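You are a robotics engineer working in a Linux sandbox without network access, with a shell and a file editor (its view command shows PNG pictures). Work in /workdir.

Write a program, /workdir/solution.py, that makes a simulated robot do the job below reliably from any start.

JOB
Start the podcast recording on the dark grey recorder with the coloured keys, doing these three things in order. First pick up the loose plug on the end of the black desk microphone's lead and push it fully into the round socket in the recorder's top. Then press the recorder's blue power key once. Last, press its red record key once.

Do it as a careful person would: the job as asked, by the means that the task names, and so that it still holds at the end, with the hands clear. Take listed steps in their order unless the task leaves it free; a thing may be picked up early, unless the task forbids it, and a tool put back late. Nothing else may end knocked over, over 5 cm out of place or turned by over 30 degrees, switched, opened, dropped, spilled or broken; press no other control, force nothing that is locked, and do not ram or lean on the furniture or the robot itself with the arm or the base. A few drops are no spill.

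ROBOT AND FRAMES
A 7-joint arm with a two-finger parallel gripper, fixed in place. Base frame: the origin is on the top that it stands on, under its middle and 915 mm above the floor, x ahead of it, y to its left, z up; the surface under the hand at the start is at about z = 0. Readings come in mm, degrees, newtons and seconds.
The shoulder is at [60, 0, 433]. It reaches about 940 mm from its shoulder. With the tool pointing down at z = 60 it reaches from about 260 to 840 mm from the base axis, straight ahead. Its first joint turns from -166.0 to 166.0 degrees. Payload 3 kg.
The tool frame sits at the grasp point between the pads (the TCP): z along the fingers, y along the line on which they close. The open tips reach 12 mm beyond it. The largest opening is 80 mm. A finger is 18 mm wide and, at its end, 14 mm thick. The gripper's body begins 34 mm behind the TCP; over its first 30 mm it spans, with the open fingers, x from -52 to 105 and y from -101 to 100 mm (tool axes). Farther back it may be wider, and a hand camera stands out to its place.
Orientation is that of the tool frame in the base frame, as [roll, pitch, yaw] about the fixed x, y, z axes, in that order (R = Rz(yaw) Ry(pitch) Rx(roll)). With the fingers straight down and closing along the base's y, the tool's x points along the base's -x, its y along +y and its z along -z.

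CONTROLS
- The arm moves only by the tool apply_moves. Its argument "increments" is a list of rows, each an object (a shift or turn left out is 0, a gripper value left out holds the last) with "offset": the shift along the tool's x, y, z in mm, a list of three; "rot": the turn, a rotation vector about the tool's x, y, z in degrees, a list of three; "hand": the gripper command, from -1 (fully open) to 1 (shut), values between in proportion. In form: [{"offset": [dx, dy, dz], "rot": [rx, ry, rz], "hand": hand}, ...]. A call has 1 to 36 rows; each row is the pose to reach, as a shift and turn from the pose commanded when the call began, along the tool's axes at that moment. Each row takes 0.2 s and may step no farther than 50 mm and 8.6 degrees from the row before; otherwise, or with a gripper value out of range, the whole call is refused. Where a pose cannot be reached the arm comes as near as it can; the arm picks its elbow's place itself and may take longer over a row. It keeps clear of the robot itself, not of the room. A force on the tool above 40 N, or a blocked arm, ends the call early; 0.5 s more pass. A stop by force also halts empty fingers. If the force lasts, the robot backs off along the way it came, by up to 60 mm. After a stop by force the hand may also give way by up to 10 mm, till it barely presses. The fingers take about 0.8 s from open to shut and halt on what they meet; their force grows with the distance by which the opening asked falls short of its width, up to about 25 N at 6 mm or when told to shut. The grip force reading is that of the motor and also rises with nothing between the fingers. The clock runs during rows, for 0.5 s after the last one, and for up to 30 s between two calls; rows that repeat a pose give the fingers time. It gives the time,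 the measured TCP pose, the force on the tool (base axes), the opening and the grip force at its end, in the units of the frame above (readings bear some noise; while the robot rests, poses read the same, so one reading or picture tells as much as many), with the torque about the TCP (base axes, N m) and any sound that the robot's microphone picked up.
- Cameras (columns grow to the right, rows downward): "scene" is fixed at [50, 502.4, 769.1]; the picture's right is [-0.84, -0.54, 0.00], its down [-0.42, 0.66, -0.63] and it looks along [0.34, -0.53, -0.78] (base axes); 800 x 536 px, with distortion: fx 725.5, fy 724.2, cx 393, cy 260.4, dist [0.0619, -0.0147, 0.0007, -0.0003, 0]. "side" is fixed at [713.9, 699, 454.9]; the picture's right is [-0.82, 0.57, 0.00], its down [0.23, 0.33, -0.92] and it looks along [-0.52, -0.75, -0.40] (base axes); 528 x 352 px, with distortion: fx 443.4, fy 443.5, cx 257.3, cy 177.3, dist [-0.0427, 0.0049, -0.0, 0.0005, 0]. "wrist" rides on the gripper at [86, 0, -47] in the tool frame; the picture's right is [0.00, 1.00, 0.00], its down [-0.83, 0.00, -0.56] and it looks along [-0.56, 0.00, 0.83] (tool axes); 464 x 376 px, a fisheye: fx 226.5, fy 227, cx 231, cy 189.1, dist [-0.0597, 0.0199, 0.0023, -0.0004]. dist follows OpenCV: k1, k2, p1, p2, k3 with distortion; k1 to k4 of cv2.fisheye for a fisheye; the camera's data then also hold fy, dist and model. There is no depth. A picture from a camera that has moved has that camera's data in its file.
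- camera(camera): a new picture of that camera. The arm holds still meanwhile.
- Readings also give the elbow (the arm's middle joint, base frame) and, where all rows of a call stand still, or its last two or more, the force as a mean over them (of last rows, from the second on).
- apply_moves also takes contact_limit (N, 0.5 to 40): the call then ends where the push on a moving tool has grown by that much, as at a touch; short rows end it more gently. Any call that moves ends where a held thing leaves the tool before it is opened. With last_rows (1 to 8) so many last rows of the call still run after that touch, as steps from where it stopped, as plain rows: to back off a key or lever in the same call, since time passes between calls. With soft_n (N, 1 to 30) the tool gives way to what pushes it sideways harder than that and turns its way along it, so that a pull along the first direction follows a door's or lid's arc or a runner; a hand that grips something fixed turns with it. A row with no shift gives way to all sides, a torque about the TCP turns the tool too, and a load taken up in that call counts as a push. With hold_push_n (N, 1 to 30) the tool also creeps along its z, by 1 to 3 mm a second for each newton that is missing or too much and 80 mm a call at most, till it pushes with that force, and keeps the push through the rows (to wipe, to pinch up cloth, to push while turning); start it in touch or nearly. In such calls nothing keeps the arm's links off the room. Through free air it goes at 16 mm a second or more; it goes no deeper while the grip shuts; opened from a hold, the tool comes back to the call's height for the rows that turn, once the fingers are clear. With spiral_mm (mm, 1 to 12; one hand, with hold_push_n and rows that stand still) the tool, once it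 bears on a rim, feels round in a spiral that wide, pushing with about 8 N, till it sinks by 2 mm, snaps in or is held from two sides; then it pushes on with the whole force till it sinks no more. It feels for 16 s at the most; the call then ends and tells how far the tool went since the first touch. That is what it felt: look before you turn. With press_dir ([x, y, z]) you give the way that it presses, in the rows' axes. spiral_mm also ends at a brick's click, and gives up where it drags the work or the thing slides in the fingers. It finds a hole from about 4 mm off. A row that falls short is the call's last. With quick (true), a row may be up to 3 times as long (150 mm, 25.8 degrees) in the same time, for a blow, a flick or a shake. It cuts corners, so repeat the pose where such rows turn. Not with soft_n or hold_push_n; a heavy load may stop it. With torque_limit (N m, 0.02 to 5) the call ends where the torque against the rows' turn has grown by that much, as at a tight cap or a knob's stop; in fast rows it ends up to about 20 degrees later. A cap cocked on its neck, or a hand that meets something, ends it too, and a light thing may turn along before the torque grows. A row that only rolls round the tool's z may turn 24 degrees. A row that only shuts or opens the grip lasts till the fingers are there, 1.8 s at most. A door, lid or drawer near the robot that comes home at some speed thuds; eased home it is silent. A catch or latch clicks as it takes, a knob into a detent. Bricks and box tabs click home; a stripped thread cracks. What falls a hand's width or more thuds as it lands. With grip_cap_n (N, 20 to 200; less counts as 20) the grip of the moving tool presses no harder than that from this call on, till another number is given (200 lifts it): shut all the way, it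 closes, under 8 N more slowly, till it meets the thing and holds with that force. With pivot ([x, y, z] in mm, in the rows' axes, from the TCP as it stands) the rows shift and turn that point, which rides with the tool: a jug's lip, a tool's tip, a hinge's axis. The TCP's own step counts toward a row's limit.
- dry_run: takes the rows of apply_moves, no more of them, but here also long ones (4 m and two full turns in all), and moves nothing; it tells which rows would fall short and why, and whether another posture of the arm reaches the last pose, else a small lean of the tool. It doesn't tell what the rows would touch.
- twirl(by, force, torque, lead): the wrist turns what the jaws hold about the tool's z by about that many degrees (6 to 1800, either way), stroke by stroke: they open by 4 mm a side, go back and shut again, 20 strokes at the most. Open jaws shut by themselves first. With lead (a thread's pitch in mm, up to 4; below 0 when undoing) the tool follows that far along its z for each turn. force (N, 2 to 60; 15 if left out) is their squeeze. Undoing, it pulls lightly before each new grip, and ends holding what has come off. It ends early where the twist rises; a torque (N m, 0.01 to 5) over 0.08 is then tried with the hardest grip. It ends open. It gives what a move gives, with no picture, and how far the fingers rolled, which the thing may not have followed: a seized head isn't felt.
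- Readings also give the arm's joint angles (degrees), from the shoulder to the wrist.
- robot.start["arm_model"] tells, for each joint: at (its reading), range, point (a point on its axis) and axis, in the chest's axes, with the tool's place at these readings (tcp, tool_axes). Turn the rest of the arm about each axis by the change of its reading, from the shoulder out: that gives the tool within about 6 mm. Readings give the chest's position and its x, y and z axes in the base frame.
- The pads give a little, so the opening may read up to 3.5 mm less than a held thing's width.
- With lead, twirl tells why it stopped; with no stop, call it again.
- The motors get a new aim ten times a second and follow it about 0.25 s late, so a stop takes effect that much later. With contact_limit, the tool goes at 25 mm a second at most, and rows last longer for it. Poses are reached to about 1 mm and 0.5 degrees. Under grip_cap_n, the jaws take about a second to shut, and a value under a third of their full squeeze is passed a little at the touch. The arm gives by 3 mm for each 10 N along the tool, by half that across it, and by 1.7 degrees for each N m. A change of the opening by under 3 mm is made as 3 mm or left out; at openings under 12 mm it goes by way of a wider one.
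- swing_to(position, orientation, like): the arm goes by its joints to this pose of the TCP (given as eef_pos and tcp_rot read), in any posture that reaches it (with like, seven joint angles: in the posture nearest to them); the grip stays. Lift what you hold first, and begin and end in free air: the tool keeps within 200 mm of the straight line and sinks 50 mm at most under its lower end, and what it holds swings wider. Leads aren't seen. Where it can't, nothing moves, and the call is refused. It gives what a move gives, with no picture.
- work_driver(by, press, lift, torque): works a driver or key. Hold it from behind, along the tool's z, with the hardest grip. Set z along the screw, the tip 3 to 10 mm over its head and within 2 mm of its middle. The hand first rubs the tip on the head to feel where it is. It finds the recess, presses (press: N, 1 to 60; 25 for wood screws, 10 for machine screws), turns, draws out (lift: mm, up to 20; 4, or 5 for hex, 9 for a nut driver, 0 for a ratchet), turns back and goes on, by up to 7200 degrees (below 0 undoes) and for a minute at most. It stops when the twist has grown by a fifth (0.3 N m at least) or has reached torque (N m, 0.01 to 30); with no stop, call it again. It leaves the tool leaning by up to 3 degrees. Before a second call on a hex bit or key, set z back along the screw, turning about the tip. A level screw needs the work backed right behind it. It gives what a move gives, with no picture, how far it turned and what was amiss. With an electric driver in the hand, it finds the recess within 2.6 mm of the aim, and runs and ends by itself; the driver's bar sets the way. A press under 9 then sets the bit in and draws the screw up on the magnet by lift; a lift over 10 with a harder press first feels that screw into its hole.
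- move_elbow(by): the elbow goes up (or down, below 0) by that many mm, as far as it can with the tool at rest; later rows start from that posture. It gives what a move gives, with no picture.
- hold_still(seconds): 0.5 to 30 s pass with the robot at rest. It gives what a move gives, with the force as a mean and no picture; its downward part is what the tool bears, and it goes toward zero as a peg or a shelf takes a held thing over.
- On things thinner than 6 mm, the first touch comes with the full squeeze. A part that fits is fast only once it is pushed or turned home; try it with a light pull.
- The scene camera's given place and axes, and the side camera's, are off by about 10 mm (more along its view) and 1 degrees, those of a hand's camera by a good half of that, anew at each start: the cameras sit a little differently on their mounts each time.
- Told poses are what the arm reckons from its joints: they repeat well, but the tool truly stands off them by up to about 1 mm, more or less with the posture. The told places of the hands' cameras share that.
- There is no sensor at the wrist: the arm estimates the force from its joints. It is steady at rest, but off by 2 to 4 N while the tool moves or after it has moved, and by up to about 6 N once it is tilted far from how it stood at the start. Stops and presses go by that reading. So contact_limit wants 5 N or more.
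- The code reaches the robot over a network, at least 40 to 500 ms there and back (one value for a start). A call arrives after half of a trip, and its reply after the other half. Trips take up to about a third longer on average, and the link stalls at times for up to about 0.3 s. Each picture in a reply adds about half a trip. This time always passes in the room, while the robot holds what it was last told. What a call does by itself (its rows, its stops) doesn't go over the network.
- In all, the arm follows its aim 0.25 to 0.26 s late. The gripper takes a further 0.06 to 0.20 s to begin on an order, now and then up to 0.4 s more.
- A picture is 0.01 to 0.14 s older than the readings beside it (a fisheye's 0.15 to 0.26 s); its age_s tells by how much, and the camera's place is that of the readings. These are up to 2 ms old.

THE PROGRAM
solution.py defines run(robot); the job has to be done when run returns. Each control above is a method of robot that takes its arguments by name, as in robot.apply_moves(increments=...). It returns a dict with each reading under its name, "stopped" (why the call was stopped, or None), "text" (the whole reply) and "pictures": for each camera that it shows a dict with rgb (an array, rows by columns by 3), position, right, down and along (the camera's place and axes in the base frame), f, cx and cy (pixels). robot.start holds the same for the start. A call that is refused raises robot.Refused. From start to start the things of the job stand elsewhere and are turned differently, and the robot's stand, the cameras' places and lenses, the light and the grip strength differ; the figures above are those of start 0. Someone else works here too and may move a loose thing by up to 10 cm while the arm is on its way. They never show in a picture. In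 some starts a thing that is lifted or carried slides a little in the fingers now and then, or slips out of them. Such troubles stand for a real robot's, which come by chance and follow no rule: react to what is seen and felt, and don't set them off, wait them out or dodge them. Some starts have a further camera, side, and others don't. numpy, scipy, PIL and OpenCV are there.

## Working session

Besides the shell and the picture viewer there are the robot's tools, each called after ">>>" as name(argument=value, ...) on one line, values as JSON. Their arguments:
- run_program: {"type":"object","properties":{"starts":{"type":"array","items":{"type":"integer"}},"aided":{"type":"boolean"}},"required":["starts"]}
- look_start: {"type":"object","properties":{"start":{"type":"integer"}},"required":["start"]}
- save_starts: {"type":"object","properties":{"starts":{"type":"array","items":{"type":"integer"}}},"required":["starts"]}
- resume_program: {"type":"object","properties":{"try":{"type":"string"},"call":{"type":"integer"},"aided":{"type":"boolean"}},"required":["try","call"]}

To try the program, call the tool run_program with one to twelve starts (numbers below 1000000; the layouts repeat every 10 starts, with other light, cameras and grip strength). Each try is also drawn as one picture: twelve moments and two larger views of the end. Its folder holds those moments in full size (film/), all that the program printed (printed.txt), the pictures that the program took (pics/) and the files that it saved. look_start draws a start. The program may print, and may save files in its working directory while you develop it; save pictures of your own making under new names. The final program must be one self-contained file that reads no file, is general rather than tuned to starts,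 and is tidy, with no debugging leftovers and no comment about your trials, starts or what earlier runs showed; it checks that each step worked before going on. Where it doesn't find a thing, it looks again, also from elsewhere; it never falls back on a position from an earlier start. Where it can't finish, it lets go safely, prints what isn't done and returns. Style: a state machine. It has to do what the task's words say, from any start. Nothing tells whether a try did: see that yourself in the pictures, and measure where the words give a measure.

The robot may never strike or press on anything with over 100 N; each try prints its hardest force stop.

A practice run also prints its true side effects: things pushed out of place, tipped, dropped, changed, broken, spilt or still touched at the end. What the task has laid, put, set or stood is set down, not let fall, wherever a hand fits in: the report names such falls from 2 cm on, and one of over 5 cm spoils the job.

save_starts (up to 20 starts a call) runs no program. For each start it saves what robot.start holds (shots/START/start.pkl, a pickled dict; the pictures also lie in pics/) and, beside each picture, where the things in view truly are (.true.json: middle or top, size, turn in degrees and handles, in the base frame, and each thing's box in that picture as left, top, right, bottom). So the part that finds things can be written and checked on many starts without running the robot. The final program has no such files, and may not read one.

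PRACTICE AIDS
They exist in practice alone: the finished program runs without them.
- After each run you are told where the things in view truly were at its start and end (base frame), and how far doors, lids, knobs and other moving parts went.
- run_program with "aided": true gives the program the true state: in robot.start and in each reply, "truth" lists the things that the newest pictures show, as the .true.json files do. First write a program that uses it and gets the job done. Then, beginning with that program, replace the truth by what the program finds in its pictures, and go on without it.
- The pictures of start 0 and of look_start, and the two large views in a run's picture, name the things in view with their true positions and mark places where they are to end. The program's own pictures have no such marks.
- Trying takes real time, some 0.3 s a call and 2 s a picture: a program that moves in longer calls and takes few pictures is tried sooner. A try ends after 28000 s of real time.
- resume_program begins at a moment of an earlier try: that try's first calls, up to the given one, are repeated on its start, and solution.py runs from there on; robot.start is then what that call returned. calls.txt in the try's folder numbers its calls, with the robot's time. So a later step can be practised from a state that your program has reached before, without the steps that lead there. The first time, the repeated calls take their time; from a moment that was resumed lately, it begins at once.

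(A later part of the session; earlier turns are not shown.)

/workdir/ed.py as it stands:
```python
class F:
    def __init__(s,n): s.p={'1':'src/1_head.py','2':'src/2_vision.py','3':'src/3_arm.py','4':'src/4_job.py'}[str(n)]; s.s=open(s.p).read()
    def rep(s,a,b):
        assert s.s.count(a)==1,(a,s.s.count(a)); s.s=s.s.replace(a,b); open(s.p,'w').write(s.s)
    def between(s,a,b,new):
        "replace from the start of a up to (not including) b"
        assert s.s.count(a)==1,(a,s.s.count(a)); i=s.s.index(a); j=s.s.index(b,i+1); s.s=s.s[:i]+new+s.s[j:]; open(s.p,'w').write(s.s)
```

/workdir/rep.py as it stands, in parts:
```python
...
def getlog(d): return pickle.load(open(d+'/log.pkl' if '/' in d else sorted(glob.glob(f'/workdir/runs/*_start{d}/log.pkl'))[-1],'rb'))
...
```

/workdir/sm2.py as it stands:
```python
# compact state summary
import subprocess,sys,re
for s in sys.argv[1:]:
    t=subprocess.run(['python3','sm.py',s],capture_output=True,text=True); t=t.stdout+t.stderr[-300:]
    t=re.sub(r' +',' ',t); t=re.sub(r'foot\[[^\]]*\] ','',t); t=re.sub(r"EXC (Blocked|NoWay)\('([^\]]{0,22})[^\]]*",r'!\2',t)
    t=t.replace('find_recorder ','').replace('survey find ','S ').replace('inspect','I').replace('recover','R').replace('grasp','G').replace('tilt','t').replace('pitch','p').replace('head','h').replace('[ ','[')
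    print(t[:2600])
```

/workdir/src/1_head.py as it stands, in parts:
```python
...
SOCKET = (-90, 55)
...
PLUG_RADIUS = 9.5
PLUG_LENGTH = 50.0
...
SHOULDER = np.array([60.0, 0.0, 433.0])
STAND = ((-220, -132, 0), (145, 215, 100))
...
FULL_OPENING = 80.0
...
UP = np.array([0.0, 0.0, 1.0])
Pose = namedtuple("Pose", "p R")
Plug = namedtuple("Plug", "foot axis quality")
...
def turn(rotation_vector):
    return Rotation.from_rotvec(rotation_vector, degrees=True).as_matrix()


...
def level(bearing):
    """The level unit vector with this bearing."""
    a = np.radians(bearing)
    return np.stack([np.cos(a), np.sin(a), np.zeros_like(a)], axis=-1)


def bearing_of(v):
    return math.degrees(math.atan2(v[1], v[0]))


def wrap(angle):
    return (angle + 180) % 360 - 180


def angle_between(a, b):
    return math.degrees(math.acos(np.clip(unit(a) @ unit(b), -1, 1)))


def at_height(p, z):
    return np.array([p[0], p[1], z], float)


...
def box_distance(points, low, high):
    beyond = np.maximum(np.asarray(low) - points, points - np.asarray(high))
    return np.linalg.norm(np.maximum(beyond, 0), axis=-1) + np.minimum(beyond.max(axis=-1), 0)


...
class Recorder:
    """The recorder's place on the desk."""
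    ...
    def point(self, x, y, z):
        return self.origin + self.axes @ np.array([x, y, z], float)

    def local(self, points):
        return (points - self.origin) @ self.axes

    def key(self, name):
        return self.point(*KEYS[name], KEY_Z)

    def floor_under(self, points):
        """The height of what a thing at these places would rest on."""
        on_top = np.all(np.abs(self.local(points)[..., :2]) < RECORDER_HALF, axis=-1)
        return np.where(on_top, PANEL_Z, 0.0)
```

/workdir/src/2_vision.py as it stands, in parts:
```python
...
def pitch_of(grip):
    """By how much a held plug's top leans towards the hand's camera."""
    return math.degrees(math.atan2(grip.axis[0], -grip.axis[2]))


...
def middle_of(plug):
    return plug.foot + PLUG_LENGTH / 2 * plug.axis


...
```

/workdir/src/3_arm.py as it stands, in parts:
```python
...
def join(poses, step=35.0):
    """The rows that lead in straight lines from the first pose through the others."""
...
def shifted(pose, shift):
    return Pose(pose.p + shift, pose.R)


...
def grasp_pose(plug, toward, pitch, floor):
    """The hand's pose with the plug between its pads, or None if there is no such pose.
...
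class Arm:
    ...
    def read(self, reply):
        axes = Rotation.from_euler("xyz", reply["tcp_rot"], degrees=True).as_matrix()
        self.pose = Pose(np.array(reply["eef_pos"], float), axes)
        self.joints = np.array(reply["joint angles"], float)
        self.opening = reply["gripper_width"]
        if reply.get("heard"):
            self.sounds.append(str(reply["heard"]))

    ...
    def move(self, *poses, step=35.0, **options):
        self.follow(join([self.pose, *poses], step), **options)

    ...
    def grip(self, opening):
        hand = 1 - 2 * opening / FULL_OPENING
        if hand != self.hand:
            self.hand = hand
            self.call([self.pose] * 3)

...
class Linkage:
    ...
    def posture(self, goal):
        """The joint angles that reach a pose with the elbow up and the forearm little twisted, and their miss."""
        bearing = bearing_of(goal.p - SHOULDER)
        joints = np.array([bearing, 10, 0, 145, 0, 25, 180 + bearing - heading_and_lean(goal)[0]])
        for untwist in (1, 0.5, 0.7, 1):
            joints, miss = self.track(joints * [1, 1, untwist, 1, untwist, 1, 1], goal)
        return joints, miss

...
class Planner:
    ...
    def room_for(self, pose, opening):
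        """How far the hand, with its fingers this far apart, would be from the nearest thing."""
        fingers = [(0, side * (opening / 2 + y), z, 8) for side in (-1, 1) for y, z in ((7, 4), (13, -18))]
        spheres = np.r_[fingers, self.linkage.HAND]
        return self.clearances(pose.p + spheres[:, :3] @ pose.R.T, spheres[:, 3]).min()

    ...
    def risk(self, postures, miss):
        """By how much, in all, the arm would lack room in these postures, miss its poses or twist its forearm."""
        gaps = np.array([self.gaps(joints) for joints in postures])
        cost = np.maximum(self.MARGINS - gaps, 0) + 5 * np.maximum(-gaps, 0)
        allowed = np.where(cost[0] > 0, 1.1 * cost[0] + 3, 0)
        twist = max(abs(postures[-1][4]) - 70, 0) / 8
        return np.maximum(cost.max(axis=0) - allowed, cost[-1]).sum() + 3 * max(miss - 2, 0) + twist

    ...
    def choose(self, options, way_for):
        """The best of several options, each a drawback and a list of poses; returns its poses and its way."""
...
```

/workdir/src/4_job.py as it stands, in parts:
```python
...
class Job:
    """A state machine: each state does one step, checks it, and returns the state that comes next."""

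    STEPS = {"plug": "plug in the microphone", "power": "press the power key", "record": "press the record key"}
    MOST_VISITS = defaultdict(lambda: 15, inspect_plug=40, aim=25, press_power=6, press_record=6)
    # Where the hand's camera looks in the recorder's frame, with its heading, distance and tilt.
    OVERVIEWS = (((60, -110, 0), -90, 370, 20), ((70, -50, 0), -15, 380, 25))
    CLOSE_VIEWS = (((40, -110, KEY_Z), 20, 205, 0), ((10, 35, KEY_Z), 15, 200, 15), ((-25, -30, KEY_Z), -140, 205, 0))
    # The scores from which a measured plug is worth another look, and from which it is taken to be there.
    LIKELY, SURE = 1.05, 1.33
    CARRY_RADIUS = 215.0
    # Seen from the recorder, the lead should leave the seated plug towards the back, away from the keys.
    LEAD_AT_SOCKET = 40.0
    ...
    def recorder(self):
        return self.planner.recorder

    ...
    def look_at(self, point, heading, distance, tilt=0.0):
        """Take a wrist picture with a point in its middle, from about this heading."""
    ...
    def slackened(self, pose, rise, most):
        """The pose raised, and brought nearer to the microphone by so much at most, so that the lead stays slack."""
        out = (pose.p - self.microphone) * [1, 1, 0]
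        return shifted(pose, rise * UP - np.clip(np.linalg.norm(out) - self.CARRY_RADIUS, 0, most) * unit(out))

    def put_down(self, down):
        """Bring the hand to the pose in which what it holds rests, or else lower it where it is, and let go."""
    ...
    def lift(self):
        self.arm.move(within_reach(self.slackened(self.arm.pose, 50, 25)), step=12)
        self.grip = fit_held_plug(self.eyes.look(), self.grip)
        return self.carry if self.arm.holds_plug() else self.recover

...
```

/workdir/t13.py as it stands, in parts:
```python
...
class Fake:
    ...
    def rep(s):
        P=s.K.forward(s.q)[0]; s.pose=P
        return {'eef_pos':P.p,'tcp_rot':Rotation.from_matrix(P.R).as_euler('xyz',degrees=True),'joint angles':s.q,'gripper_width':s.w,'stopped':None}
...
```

```bash
cd /workdir && cat t47.py; cat rep.py
```

```text
# offline: synthetic layouts
src=open('t13.py').read().split('for n in map')[0]; exec(src)
import io
L=getlog('100'); st=L[0]['reply']; j0=[e['job'] for e in L if e['kind']=='state' and e['name']=='grasp'][0]; del L
rel=j0['lead']-np.array(j0['plug'][0]); b0=bearing_of(rel[15])
for seed in range(int(sys.argv[1]),int(sys.argv[2])):
    g=np.random.default_rng(seed)
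    while True:
        bx,by,yaw=g.choice([280,330,380,430,480,530,580,630]),g.choice([-180,-230,-280,-330]),g.choice([90,135,135,180])
        A=turn([0,0,-yaw]); o=-A@[bx,by,0]; rec=Recorder(o[0],o[1],-yaw); mic=rec.point(235,-30,0)
        c=rec.point(g.uniform(-135,140),g.uniform(-360,-150),0) if g.random()>.12 else rec.point(g.uniform(-100,-20),g.uniform(-20,10),43)
        pts=[rec.point(*SOCKET,0),rec.key('power'),rec.key('record'),c]
        if all(285<np.linalg.norm(p[:2])<800 for p in pts) and box_distance(mic,*STAND)>50 and box_distance(c,*STAND)>100 and np.linalg.norm(c-mic)<420 and box_distance(rec.point(125,-95,0),*STAND)>5: break
    R=Fake(st); J=Job(R); J.planner.desk=J.planner.recorder=rec; out=[]
    och=J.planner.choose
    def ch(options,way_for):
        poses,way=och(options,way_for); d=[o[0] for o in options if o[1] is poses][0]-min(o[0] for o in options); r=way_for(poses)[0]
        if d>8 or r>8: out.append('%s%.0f/%.0f'%(tag,d,r))
        return poses,way
    J.planner.choose=ch
    try:
      with contextlib.redirect_stdout(io.StringIO()):
        tag='front'; J.arm.move(within_reach(Pose(rec.point(0,-110,max(J.arm.pose.p[2],275)),J.arm.pose.R)))
        tag='surv'
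        for k,(point, heading, distance, tilt) in enumerate((*J.OVERVIEWS,*J.CLOSE_VIEWS)):
            if k==2: J.planner.microphone=mic
            J.look_at(rec.point(*point),rec.yaw+heading,distance,tilt)
        m=c+25*UP; tw=bearing_of(mic-c); tag='insp'
        for h,d,t in ((bearing_of(SHOULDER - m), 220, 30), (tw - 50, 190, 0), (tw + 40, 190, 0)): J.look_at(m,h,d,t)
        J.plug=Plug(c,UP,1); J.lead=c+rel@turn([0,0,tw+g.uniform(-70,90)-b0]).T; tag='grasp'; nx=J.grasp()
        if nx.__name__!='lift': raise Blocked(nx.__name__)
        fit_held_plug=lambda v,g:g; tag='lift'; J.lift(); tag='carry'; J.carry(); tag='ins'; J.track_recorder=lambda v:False; J.microphone_moved=lambda v:0; J.aim()
        nx=J.insert()
        if nx.__name__=='set_down': raise Blocked('set_down')
        tag='leave'; J.leave_plug(); tag='check'; J.check()
        for k in ('power','record'): J.visits[getattr(J,'press_'+k)]=1; tag=k; J.press(k)
        tag='fin'; J.finish()
    except Blocked as e: out.append(tag.upper()+' '+repr(e))
    if out or len(sys.argv)>3: print(seed,(int(bx),int(by),int(yaw)),rec.local(c).round()[:2],' '.join(out),flush=True)
import sys,time,pickle,glob
exec(open('/workdir/src/1_head.py').read()+open('/workdir/src/2_vision.py').read()+open('/workdir/src/3_arm.py').read())
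from mont import *
np.set_printoptions(precision=1,suppress=True,linewidth=200)
def things(rep):
    t=rep.get('truth') or []
    if isinstance(t,dict): t=t.get('things',t)
    return {x['name']:x for x in t}
def getlog(d): return pickle.load(open(d+'/log.pkl' if '/' in d else sorted(glob.glob(f'/workdir/runs/*_start{d}/log.pkl'))[-1],'rb'))
def pose_of(r): return Pose(np.array(r['eef_pos']),Rotation.from_euler('xyz',r['tcp_rot'],degrees=True).as_matrix())
def mount_of(d):
    v=View('wrist',d['pictures']['wrist']); R=pose_of(d).R
    return Pose((v.told.p-d['eef_pos'])@R,R.T@v.told.R)
def views_of(L):
    m=mount_of(L[0]['reply']); err=[e for e in L if e['kind']=='state'][-1]['job']['errors']; out=[]; T={}
    for i,e in enumerate(L):
        if 'reply' in e: T={**T,**things(e['reply'])}
        if e['kind'] in('camera','start'):
            for c,p in e['reply']['pictures'].items():
                v=View(c,p,m if c=='wrist' else None,e.get('opening',80)); v.correct(err.get(c,np.zeros(6))); v.state=e.get('state','start'); v.truth=T; v.i=i; out.append(v)
    return out
class FakeArm: pass
def planner_at(L,i):
    a=FakeArm(); r=[e['reply'] for e in L[:i+1] if 'reply' in e and 'eef_pos' in e['reply']][-1]; a.pose=pose_of(r); a.joints=np.array(r['joint angles']); a.opening=r['gripper_width']
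    P=Planner(a,L[0]['reply']); j=[e for e in L if e['kind']=='state' and e['name']=='survey'][-1]['job']; P.recorder=Recorder(*j['rec'][1:]); P.microphone=j['mic']; return P
def calls(L,states=None):
    T={}
    for i,e in enumerate(L):
        if 'reply' in e: T={**T,**things(e['reply'])}
        if e['kind']=='apply_moves' and (not states or e['state'] in states):
            r=e['reply']; p=T.get('microphone plug',{})
            print(i,e['state'],len(e['args']['increments']),r['time_s'],r['eef_pos'],r['tcp_rot'],'F',r['force'],'w',r['gripper_width'],r.get('heard') or '',(r['stopped'] or '')[:70],p.get('centre'),p.get('tilt'))
def pics(d,states=None,name='a',n=5,w=380):
    V=[v for v in views_of(getlog(d)) if not states or v.state in states]
    save(tile([lab(gam(v.lens['rgb']),f'{v.i} {v.state}') for v in V],n,w),name)
if __name__=='__main__':
    if sys.argv[1]=='calls': calls(getlog(sys.argv[2]),sys.argv[3:])
    elif sys.argv[1]=='pics': pics(sys.argv[2],sys.argv[3:])
    elif sys.argv[1]=='ev':
        L=getlog(sys.argv[2]); T={}; rec=None
        for i,e in enumerate(L):
            if e['kind']=='state':
                j=e['job']; rec=Recorder(*j['rec'][1:]) if j['rec'] else None
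                if int(sys.argv[3])<=i<=int(sys.argv[4]): print(i,'==',e['name'],'->',e['next'][:30] if e['next'] else None,'mic',rec.local(j['mic'])[:2] if j['mic'] is not None else None,'cands',[(rec.local(c[0]+25*c[1]).round().astype(int).tolist(),round(float(c[1][2]),1),round(float(c[2]),2)) for c in j['candidates']])
                continue
            r=e['reply']; T={**T,**things(r)}
            if int(sys.argv[3])<=i<=int(sys.argv[4]) and e['kind'] in('apply_moves','swing_to'):
                P=pose_of(r); h,l=heading_and_lean(P)
                print(i,e['kind'][:5],e['state'][:5],rec.local(P.p).round().astype(int),'h%.0f'%wrap(h-rec.yaw),l.round().astype(int),'q',np.round(r['joint angles']).astype(int),'F',r['force'],r.get('heard') or '',(r['stopped'] or '')[:40],'mic',rec.local(np.array(T['desk microphone']['centre']))[:2].round() if 'desk microphone' in T else '')
```

```bash
cd /workdir && python3 sm2.py 120; cat t36.py; cat tl.py
```

```text
120 survey find{15s} I[q0.79 at[41 -218 25] t0/1 err[-0.8 -0.5 0.8]] G[p15 h-50] lift[p10 q0.85 err[-2. -1.7 0.4] t0/5] carry aim[p14 q0.59 err[1. -0.3 -0.7] t15/14] insert[z54 t0] R[at[-90 56 79] t0] set_down survey find{10s} I I[q0.83 at[26 -144 10] t90/89 err[0.1 -0.9 -0.3]] G[p90 h153] lift[p89 q0.55 err[-1.7 -0.6 -0.2] t90/89] carry aim[p100 q0.79 err[4. -0.9 1.9] t91/100] insert[z81 t91] set_down survey find{12s} I[q0.82 at[19 -132 10] t90/91 err[-0.8 0. 0.1]] G[!stopped in row 6: the ] R[at[10 -146 10] t90] survey find{11s} I[q0.92 at[9 -147 10] t90/90 err[-0.7 -0.5 -0.3]] G[p90 h151] lift[p93 q0.47 err[-2.6 1.1 1.4] t106/93] carry aim[p107 q0.83 err[-3.7 1.1 1. ] t106/107] insert[z81 t106] set_down survey find{12s} I[q0.84 at[22 -162 10] t90/92 err[-0.9 -0.1 0.7]] G[p90 h156] lift[p88 q0.40 err[-1.7 -1.1 -0.8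] t90/89] carry aim[p88 q0.40 err[-1.6 -0.9 -1.2] t89/88] aim[p95 q0.89 err[3.1 -0.4 0.2] t89/95] insert[z80 t89] set_down survey find{14s} I I I I I survey survey survey survey find{13s} I I I I I I I survey survey find{12s} I I I I I survey find{12s} I I I I survey find{12s} I I I I I survey find{13s} I I I I give_up

# offline grasp/fetch at logged inspect results
exec(open("t13.py").read().split("for n in map")[0])
for a in sys.argv[1:]:
    run,i=a.split(':'); L=getlog(run); i=int(i); j=L[i]['job']; R=Fake(L[0]['reply']); J=Job(R)
    r=[e['reply'] for e in L[:i+1] if 'reply' in e and 'eef_pos' in e['reply']][-1]; R.q=np.array(r['joint angles']); J.arm.read(R.rep())
    J.planner.desk=J.planner.recorder=rec=Recorder(*j['rec'][1:]); J.planner.microphone=j['mic']; J.plug=Plug(*j['plug']); J.lead=trace_lead([v for v in views_of(L) if v.camera=='wrist' and v.i<i][-3:],J.plug,rec,180)[0]; J.arm.holds_lead=lambda:J.arm.hand==1
    och=J.planner.choose; out=[]
    def ch(options,way_for):
        t=time.process_time()
        try: poses,way=och(options,way_for)
        except NoWay: out.append('none of %d (%.0fs)'%(len(options),time.process_time()-t)); raise
        P=poses[-1]; out.append('%s h%.0f lean%.0f risk%.0f (%.0fs)'%(rec.local(P.p).round().astype(int),wrap(heading_and_lean(P)[0]-rec.yaw),angle_between(P.R[:,2],-UP),way_for(poses)[0],time.process_time()-t)); return poses,way
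    J.planner.choose=ch
    try:
        n=J.grasp(); out.append('->'+n.__name__)
        if n.__name__=='fetch': n()
    except Blocked as e: out.append(repr(e))
    print(a,rec.local(middle_of(J.plug)).round(),' | '.join(out))
# tl.py RUN i0 i1: timeline with true plug, in recorder frame
exec(open("rep.py").read().split("if __name__")[0])
L=getlog(sys.argv[1]); T={}; rec=None; lastp=None
for i,e in enumerate(L):
    if e['kind']=='state':
        j=e['job']; rec=Recorder(*j['rec'][1:]) if j['rec'] else None; continue
    r=e['reply']; t=things(r); T={**T,**t}
    if not int(sys.argv[2])<=i<=int(sys.argv[3]): continue
    p=t.get('microphone plug'); s='plug%s t%d'%(rec.local(np.array(p['centre'])).round().astype(int),p['tilt']) if p else ''
    if s==lastp: s=''
    elif s: lastp=s
    if 'eef_pos' in r and e['kind']!='camera':
        P=pose_of(r); h,l=heading_and_lean(P)
        print(i,e['kind'][:2],e['state'][:5],'%.0fs'%r['time_s'],rec.local(P.p).round().astype(int),'h%.0f'%wrap(h-rec.yaw),l.round().astype(int)[:2],'w%.0f'%r['gripper_width'],'F%.0f'%np.linalg.norm(r['force']),r.get('heard') or '',(r['stopped'] or '')[:40],s)
    elif s: print(i,'cam',s)
```

```bash
cd /workdir && cp -r src src_v6 && cat > e.py <<'EOF'
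from ed import F
a=F(3)
a.rep('''        """The risk of being at the last of the poses, however the arm gets there."""
        joints, miss = self.linkage.posture(poses[-1])
        return self.risk([joints], miss), None
''','''        """The risk of being at each of the poses, however the arm gets there."""
        return sum(self.risk([joints], miss) for joints, miss in map(self.linkage.posture, poses)), None
''')
j=F(4)
j.rep('''    CARRY_RADIUS = 215.0
''','''    CARRY_RADIUS = 215.0
    # With more than this angle between the fingers and the plug, the hand has no room at the socket.
    MOST_PITCH = 70.0
''')
j.rep('''    def leave_plug(self):
        """Open the fingers and draw them up and back, away from the lead."""
        self.arm.grip(FULL_OPENING)
        start = self.arm.pose
''','''    def open_wide(self, pose, widths):
        """Open the fingers to the first of these widths that there is room for in a pose."""
        self.arm.grip(next((width for width in widths if self.planner.room_for(pose, width) > 3), 28))

    def leave_plug(self):
        """Open the fingers and draw them up and back, away from the lead."""
        self.open_wide(shifted(self.arm.pose, 15 * UP), (FULL_OPENING, 60, 45))
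        start = self.arm.pose
''')
j.rep('''        """Come down with the widest of these openings that there is room for, and shut the fingers."""
        self.arm.grip(next((width for width in widths if self.planner.room_for(over, width) > 3), 28))
''','''        """Come down with the fingers open, and shut them."""
        self.open_wide(over, widths)
''')
j.rep('''        self.put_down(self.slackened(self.picked_at, max(self.plug.foot[2] + hang - self.picked_at.p[2], 0), 15))
''','''        rise = max(self.plug.foot[2] + hang - self.picked_at.p[2], 0)
        slack = np.clip(self.planner.room_for(self.picked_at, 45) - 3, 0, 15)
        self.put_down(self.slackened(self.picked_at, rise, slack))
''')
j.rep('''(15, 30, 45, 55, 62, 68, 75, 82, 90)]''','''(15, 30, 45, 55, 62, 68, 80, 90, 100)]''')
j.rep('''        self.lead_in_hand = -bearing_of(bend)
        return self.lift
''','''        self.lead_in_hand = -bearing_of(bend)
        return self.lift if pitch_of(self.grip) < self.MOST_PITCH else self.lay_out
''')
j.rep('''pinch its lead, and lay it down in the open."""''','''take it by its lead instead."""''')
j.between('''        was = at_height(middle_of(self.plug)''','''    def lift(self):''','''        return self.lay_out

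    def lay_out(self):
        """Lay the plug down in the open, turned so that the hand can then take it from behind."""
        was = at_height(middle_of(self.plug), self.recorder.floor_under(self.picked_at.p))
        options = []
        for x, y, aside in itertools.product((-30, 30, 90), (-180, -230), range(-120, 121, 30)):
            place = self.recorder.point(x, y, 0)
            room = min(box_distance(place, *STAND) - 50, np.linalg.norm((place - SHOULDER)[:2]) - 260,
                       np.linalg.norm(place - was) + 30, 130)
            swing = turn([0, 0, bearing_of(place - self.microphone) - bearing_of(was - self.microphone) + aside])
            axis = level(bearing_of(swing @ (self.lead[10] - was)))
            laid = Plug(place + PLUG_RADIUS * UP - PLUG_LENGTH / 2 * axis, axis, 0)
            down = Pose(place + swing @ (self.picked_at.p - was), swing @ self.picked_at.R)
            astray = angle_between(axis, self.microphone - place)
            options.append(((abs(aside) + astray) / 12 - room / 4, [down, grasp_pose(laid, -UP, 55, 0)]))
        (down, _), _ = self.planner.choose(options, self.planner.any_way)
        self.put_down(down)
        self.candidates = [Plug(at_height(down.p, 0), UP, 0)]
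        return self.inspect_plug

''')
j.rep('''        except NoWay:
            return self.set_down
        self.arm.move(above''','''        except NoWay:
            return self.lay_out
        self.arm.move(above''')
EOF
python3 e.py && cat > t51.py <<'EOF'
# offline: synthetic layouts with a lying plug
src=open('t13.py').read().split('for n in map')[0]; exec(src)
import io
L=getlog('100'); st=L[0]['reply']; del L
def lead_for(plug,rec,g):
    root=rec.point(200,50,3); p=plug.foot+50*plug.axis; b=bearing_of(plug.axis); out=[]
    for i in range(46):
        out.append(at_height(p,max(rec.floor_under(p)+3,plug.foot[2]-0.4*i))); b+=np.clip(wrap(bearing_of(root-p)-b),-4,4)*(i>3); p=p+4*level(b)
    return np.array(out)
res=Counter()
for seed in range(int(sys.argv[1]),int(sys.argv[2])):
    g=np.random.default_rng(seed)
    while True:
        bx,by,yaw=g.choice([280,330,380,430,480,530,580,630]),g.choice([-180,-230,-280,-330]),g.choice([90,135,135,180])
        A=turn([0,0,-yaw]); o=-A@[bx,by,0]; rec=Recorder(o[0],o[1],-yaw); mic=rec.point(235,-30,0)
        c=rec.point(g.uniform(-135,140),g.uniform(-330,-125),0)
        pts=[rec.point(*SOCKET,0),rec.key('power'),rec.key('record'),c]
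        if all(285<np.linalg.norm(p[:2])<800 for p in pts) and box_distance(mic,*STAND)>50 and box_distance(c,*STAND)>100 and np.linalg.norm(c-mic)<420 and box_distance(rec.point(125,-95,0),*STAND)>5: break
    R=Fake(st); J=Job(R); J.planner.desk=J.planner.recorder=rec; J.planner.microphone=mic; out=[]
    ax=level(bearing_of(mic-c)+g.uniform(-130,130)); plug=Plug(c-25*ax+9.5*UP,ax,1)
    downs=[]; opd=J.put_down; J.put_down=lambda d:(downs.append(d),opd(d)); ohl=J.arm.holds_lead; ohp=J.arm.holds_plug; mode=['p']
    J.arm.holds_lead=lambda:J.arm.hand==1 and mode[0]=='l'; J.arm.holds_plug=lambda:J.arm.hand==1 and mode[0]=='p'
    fit_held_plug=lambda v,g:g; J.track_recorder=lambda v:False; J.push_home=lambda s:True
    t0=time.process_time(); ok=False
    try:
      with contextlib.redirect_stdout(io.StringIO()):
        for k in range(4):
            J.arm.grip(80); m=middle_of(plug); J.look_at(m,bearing_of(mic-m)+40,190,0)
            J.plug=plug; J.lead=lead_for(plug,rec,g); mode[0]='p'; nx=J.grasp
            out.append('[%s a%.0f]'%(rec.local(m)[:2].round().astype(int),wrap(bearing_of(plug.axis)-rec.yaw)))
            while nx.__name__ not in('inspect_plug','release','survey'):
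                if nx.__name__=='fetch': mode[0]='l'
                tag=nx.__name__; nx=nx()
                out.append(tag+('%.0f'%pitch_of(J.grip) if tag=='grasp' and nx.__name__!='fetch' else '') if tag in('grasp','fetch','lay_out','insert') else '')
            if nx.__name__=='release': J.leave_plug(); ok=True; out.append('w%.0f'%((1-J.arm.hand)*40)); break
            d=downs[-1]; S=turn(g.normal(0,12)*UP)@d.R@J.picked_at.R.T; plug=Plug(at_height(d.p+S@(plug.foot-J.picked_at.p),9.5),S@plug.axis,1)
    except Blocked as e: out.append('EXC after '+tag+' '+repr(e))
    res[(ok,k)]+=1
    if not ok or k>1 or len(sys.argv)>3: print(seed,(int(bx),int(by),int(yaw)),' '.join(filter(None,out)),'%.0fs'%(time.process_time()-t0),flush=True)
print(res)
EOF
timeout 500 python3 t51.py 0 25 v
```

```text
0 (630, -280, 135) [[ 122 -163] a-80] grasp80 EXC after lay_out NoWay('there is no free way') 1s
1 (430, -280, 180) [[ -95 -136] a-31] grasp fetch EXC after lay_out NoWay('there is no free way') 1s
2 (580, -230, 90) EXC after lay_out NoWay('there is no free way') 1s
3 (580, -180, 90) EXC after lay_out NoWay('there is no free way') 1s
4 (530, -330, 180) [[ 133 -313] a98] grasp68 insert w80 0s
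5 (530, -330, 90) [[   7 -271] a-69] grasp68 insert w80 1s
6 (430, -280, 135) [[ -34 -253] a166] grasp68 insert w80 0s
7 (630, -280, 135) [[  78 -284] a6] grasp68 insert w80 1s
8 (530, -230, 90) EXC after insert NoWay('there is no free way') 1s
9 (430, -330, 180) [[  31 -171] a91] grasp100 EXC after lay_out NoWay('there is no free way') 1s
10 (580, -330, 135) [[  93 -299] a66] grasp68 insert w80 1s
11 (480, -180, 180) [[  36 -254] a51] grasp80 EXC after lay_out NoWay('there is no free way') 1s
12 (480, -230, 180) [[ -83 -293] a1] grasp68 insert w80 0s
13 (580, -180, 90) EXC after insert NoWay('there is no free way') 1s
14 (330, -330, 135) [[  58 -154] a72] grasp90 EXC after lay_out NoWay('there is no free way') 1s
15 (630, -280, 135) [[ -40 -321] a65] grasp68 insert w80 0s
16 (480, -280, 180) [[-109 -259] a65] grasp68 insert w80 0s
17 (530, -330, 90) [[  18 -255] a-28] grasp68 insert w80 1s
18 (630, -230, 90) EXC after insert NoWay('there is no free way') 1s
19 (480, -230, 135) [[ -60 -318] a-5] grasp68 insert w80 0s
20 (630, -230, 135) [[-102 -223] a6] grasp68 insert w80 1s
21 (630, -180, 135) [[  51 -290] a99] grasp68 insert w80 1s
22 (580, -230, 135) [[-111 -196] a15] grasp90 EXC after lay_out NoWay('there is no free way') 1s
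23 (530, -180, 135) [[ 100 -289] a-11] grasp80 EXC after lay_out NoWay('there is no free way') 1s
24 (430, -230, 180) [[  23 -226] a59] grasp90 EXC after lay_out NoWay('there is no free way') 1s
Counter({(False, 0): 13, (True, 0): 12})
```

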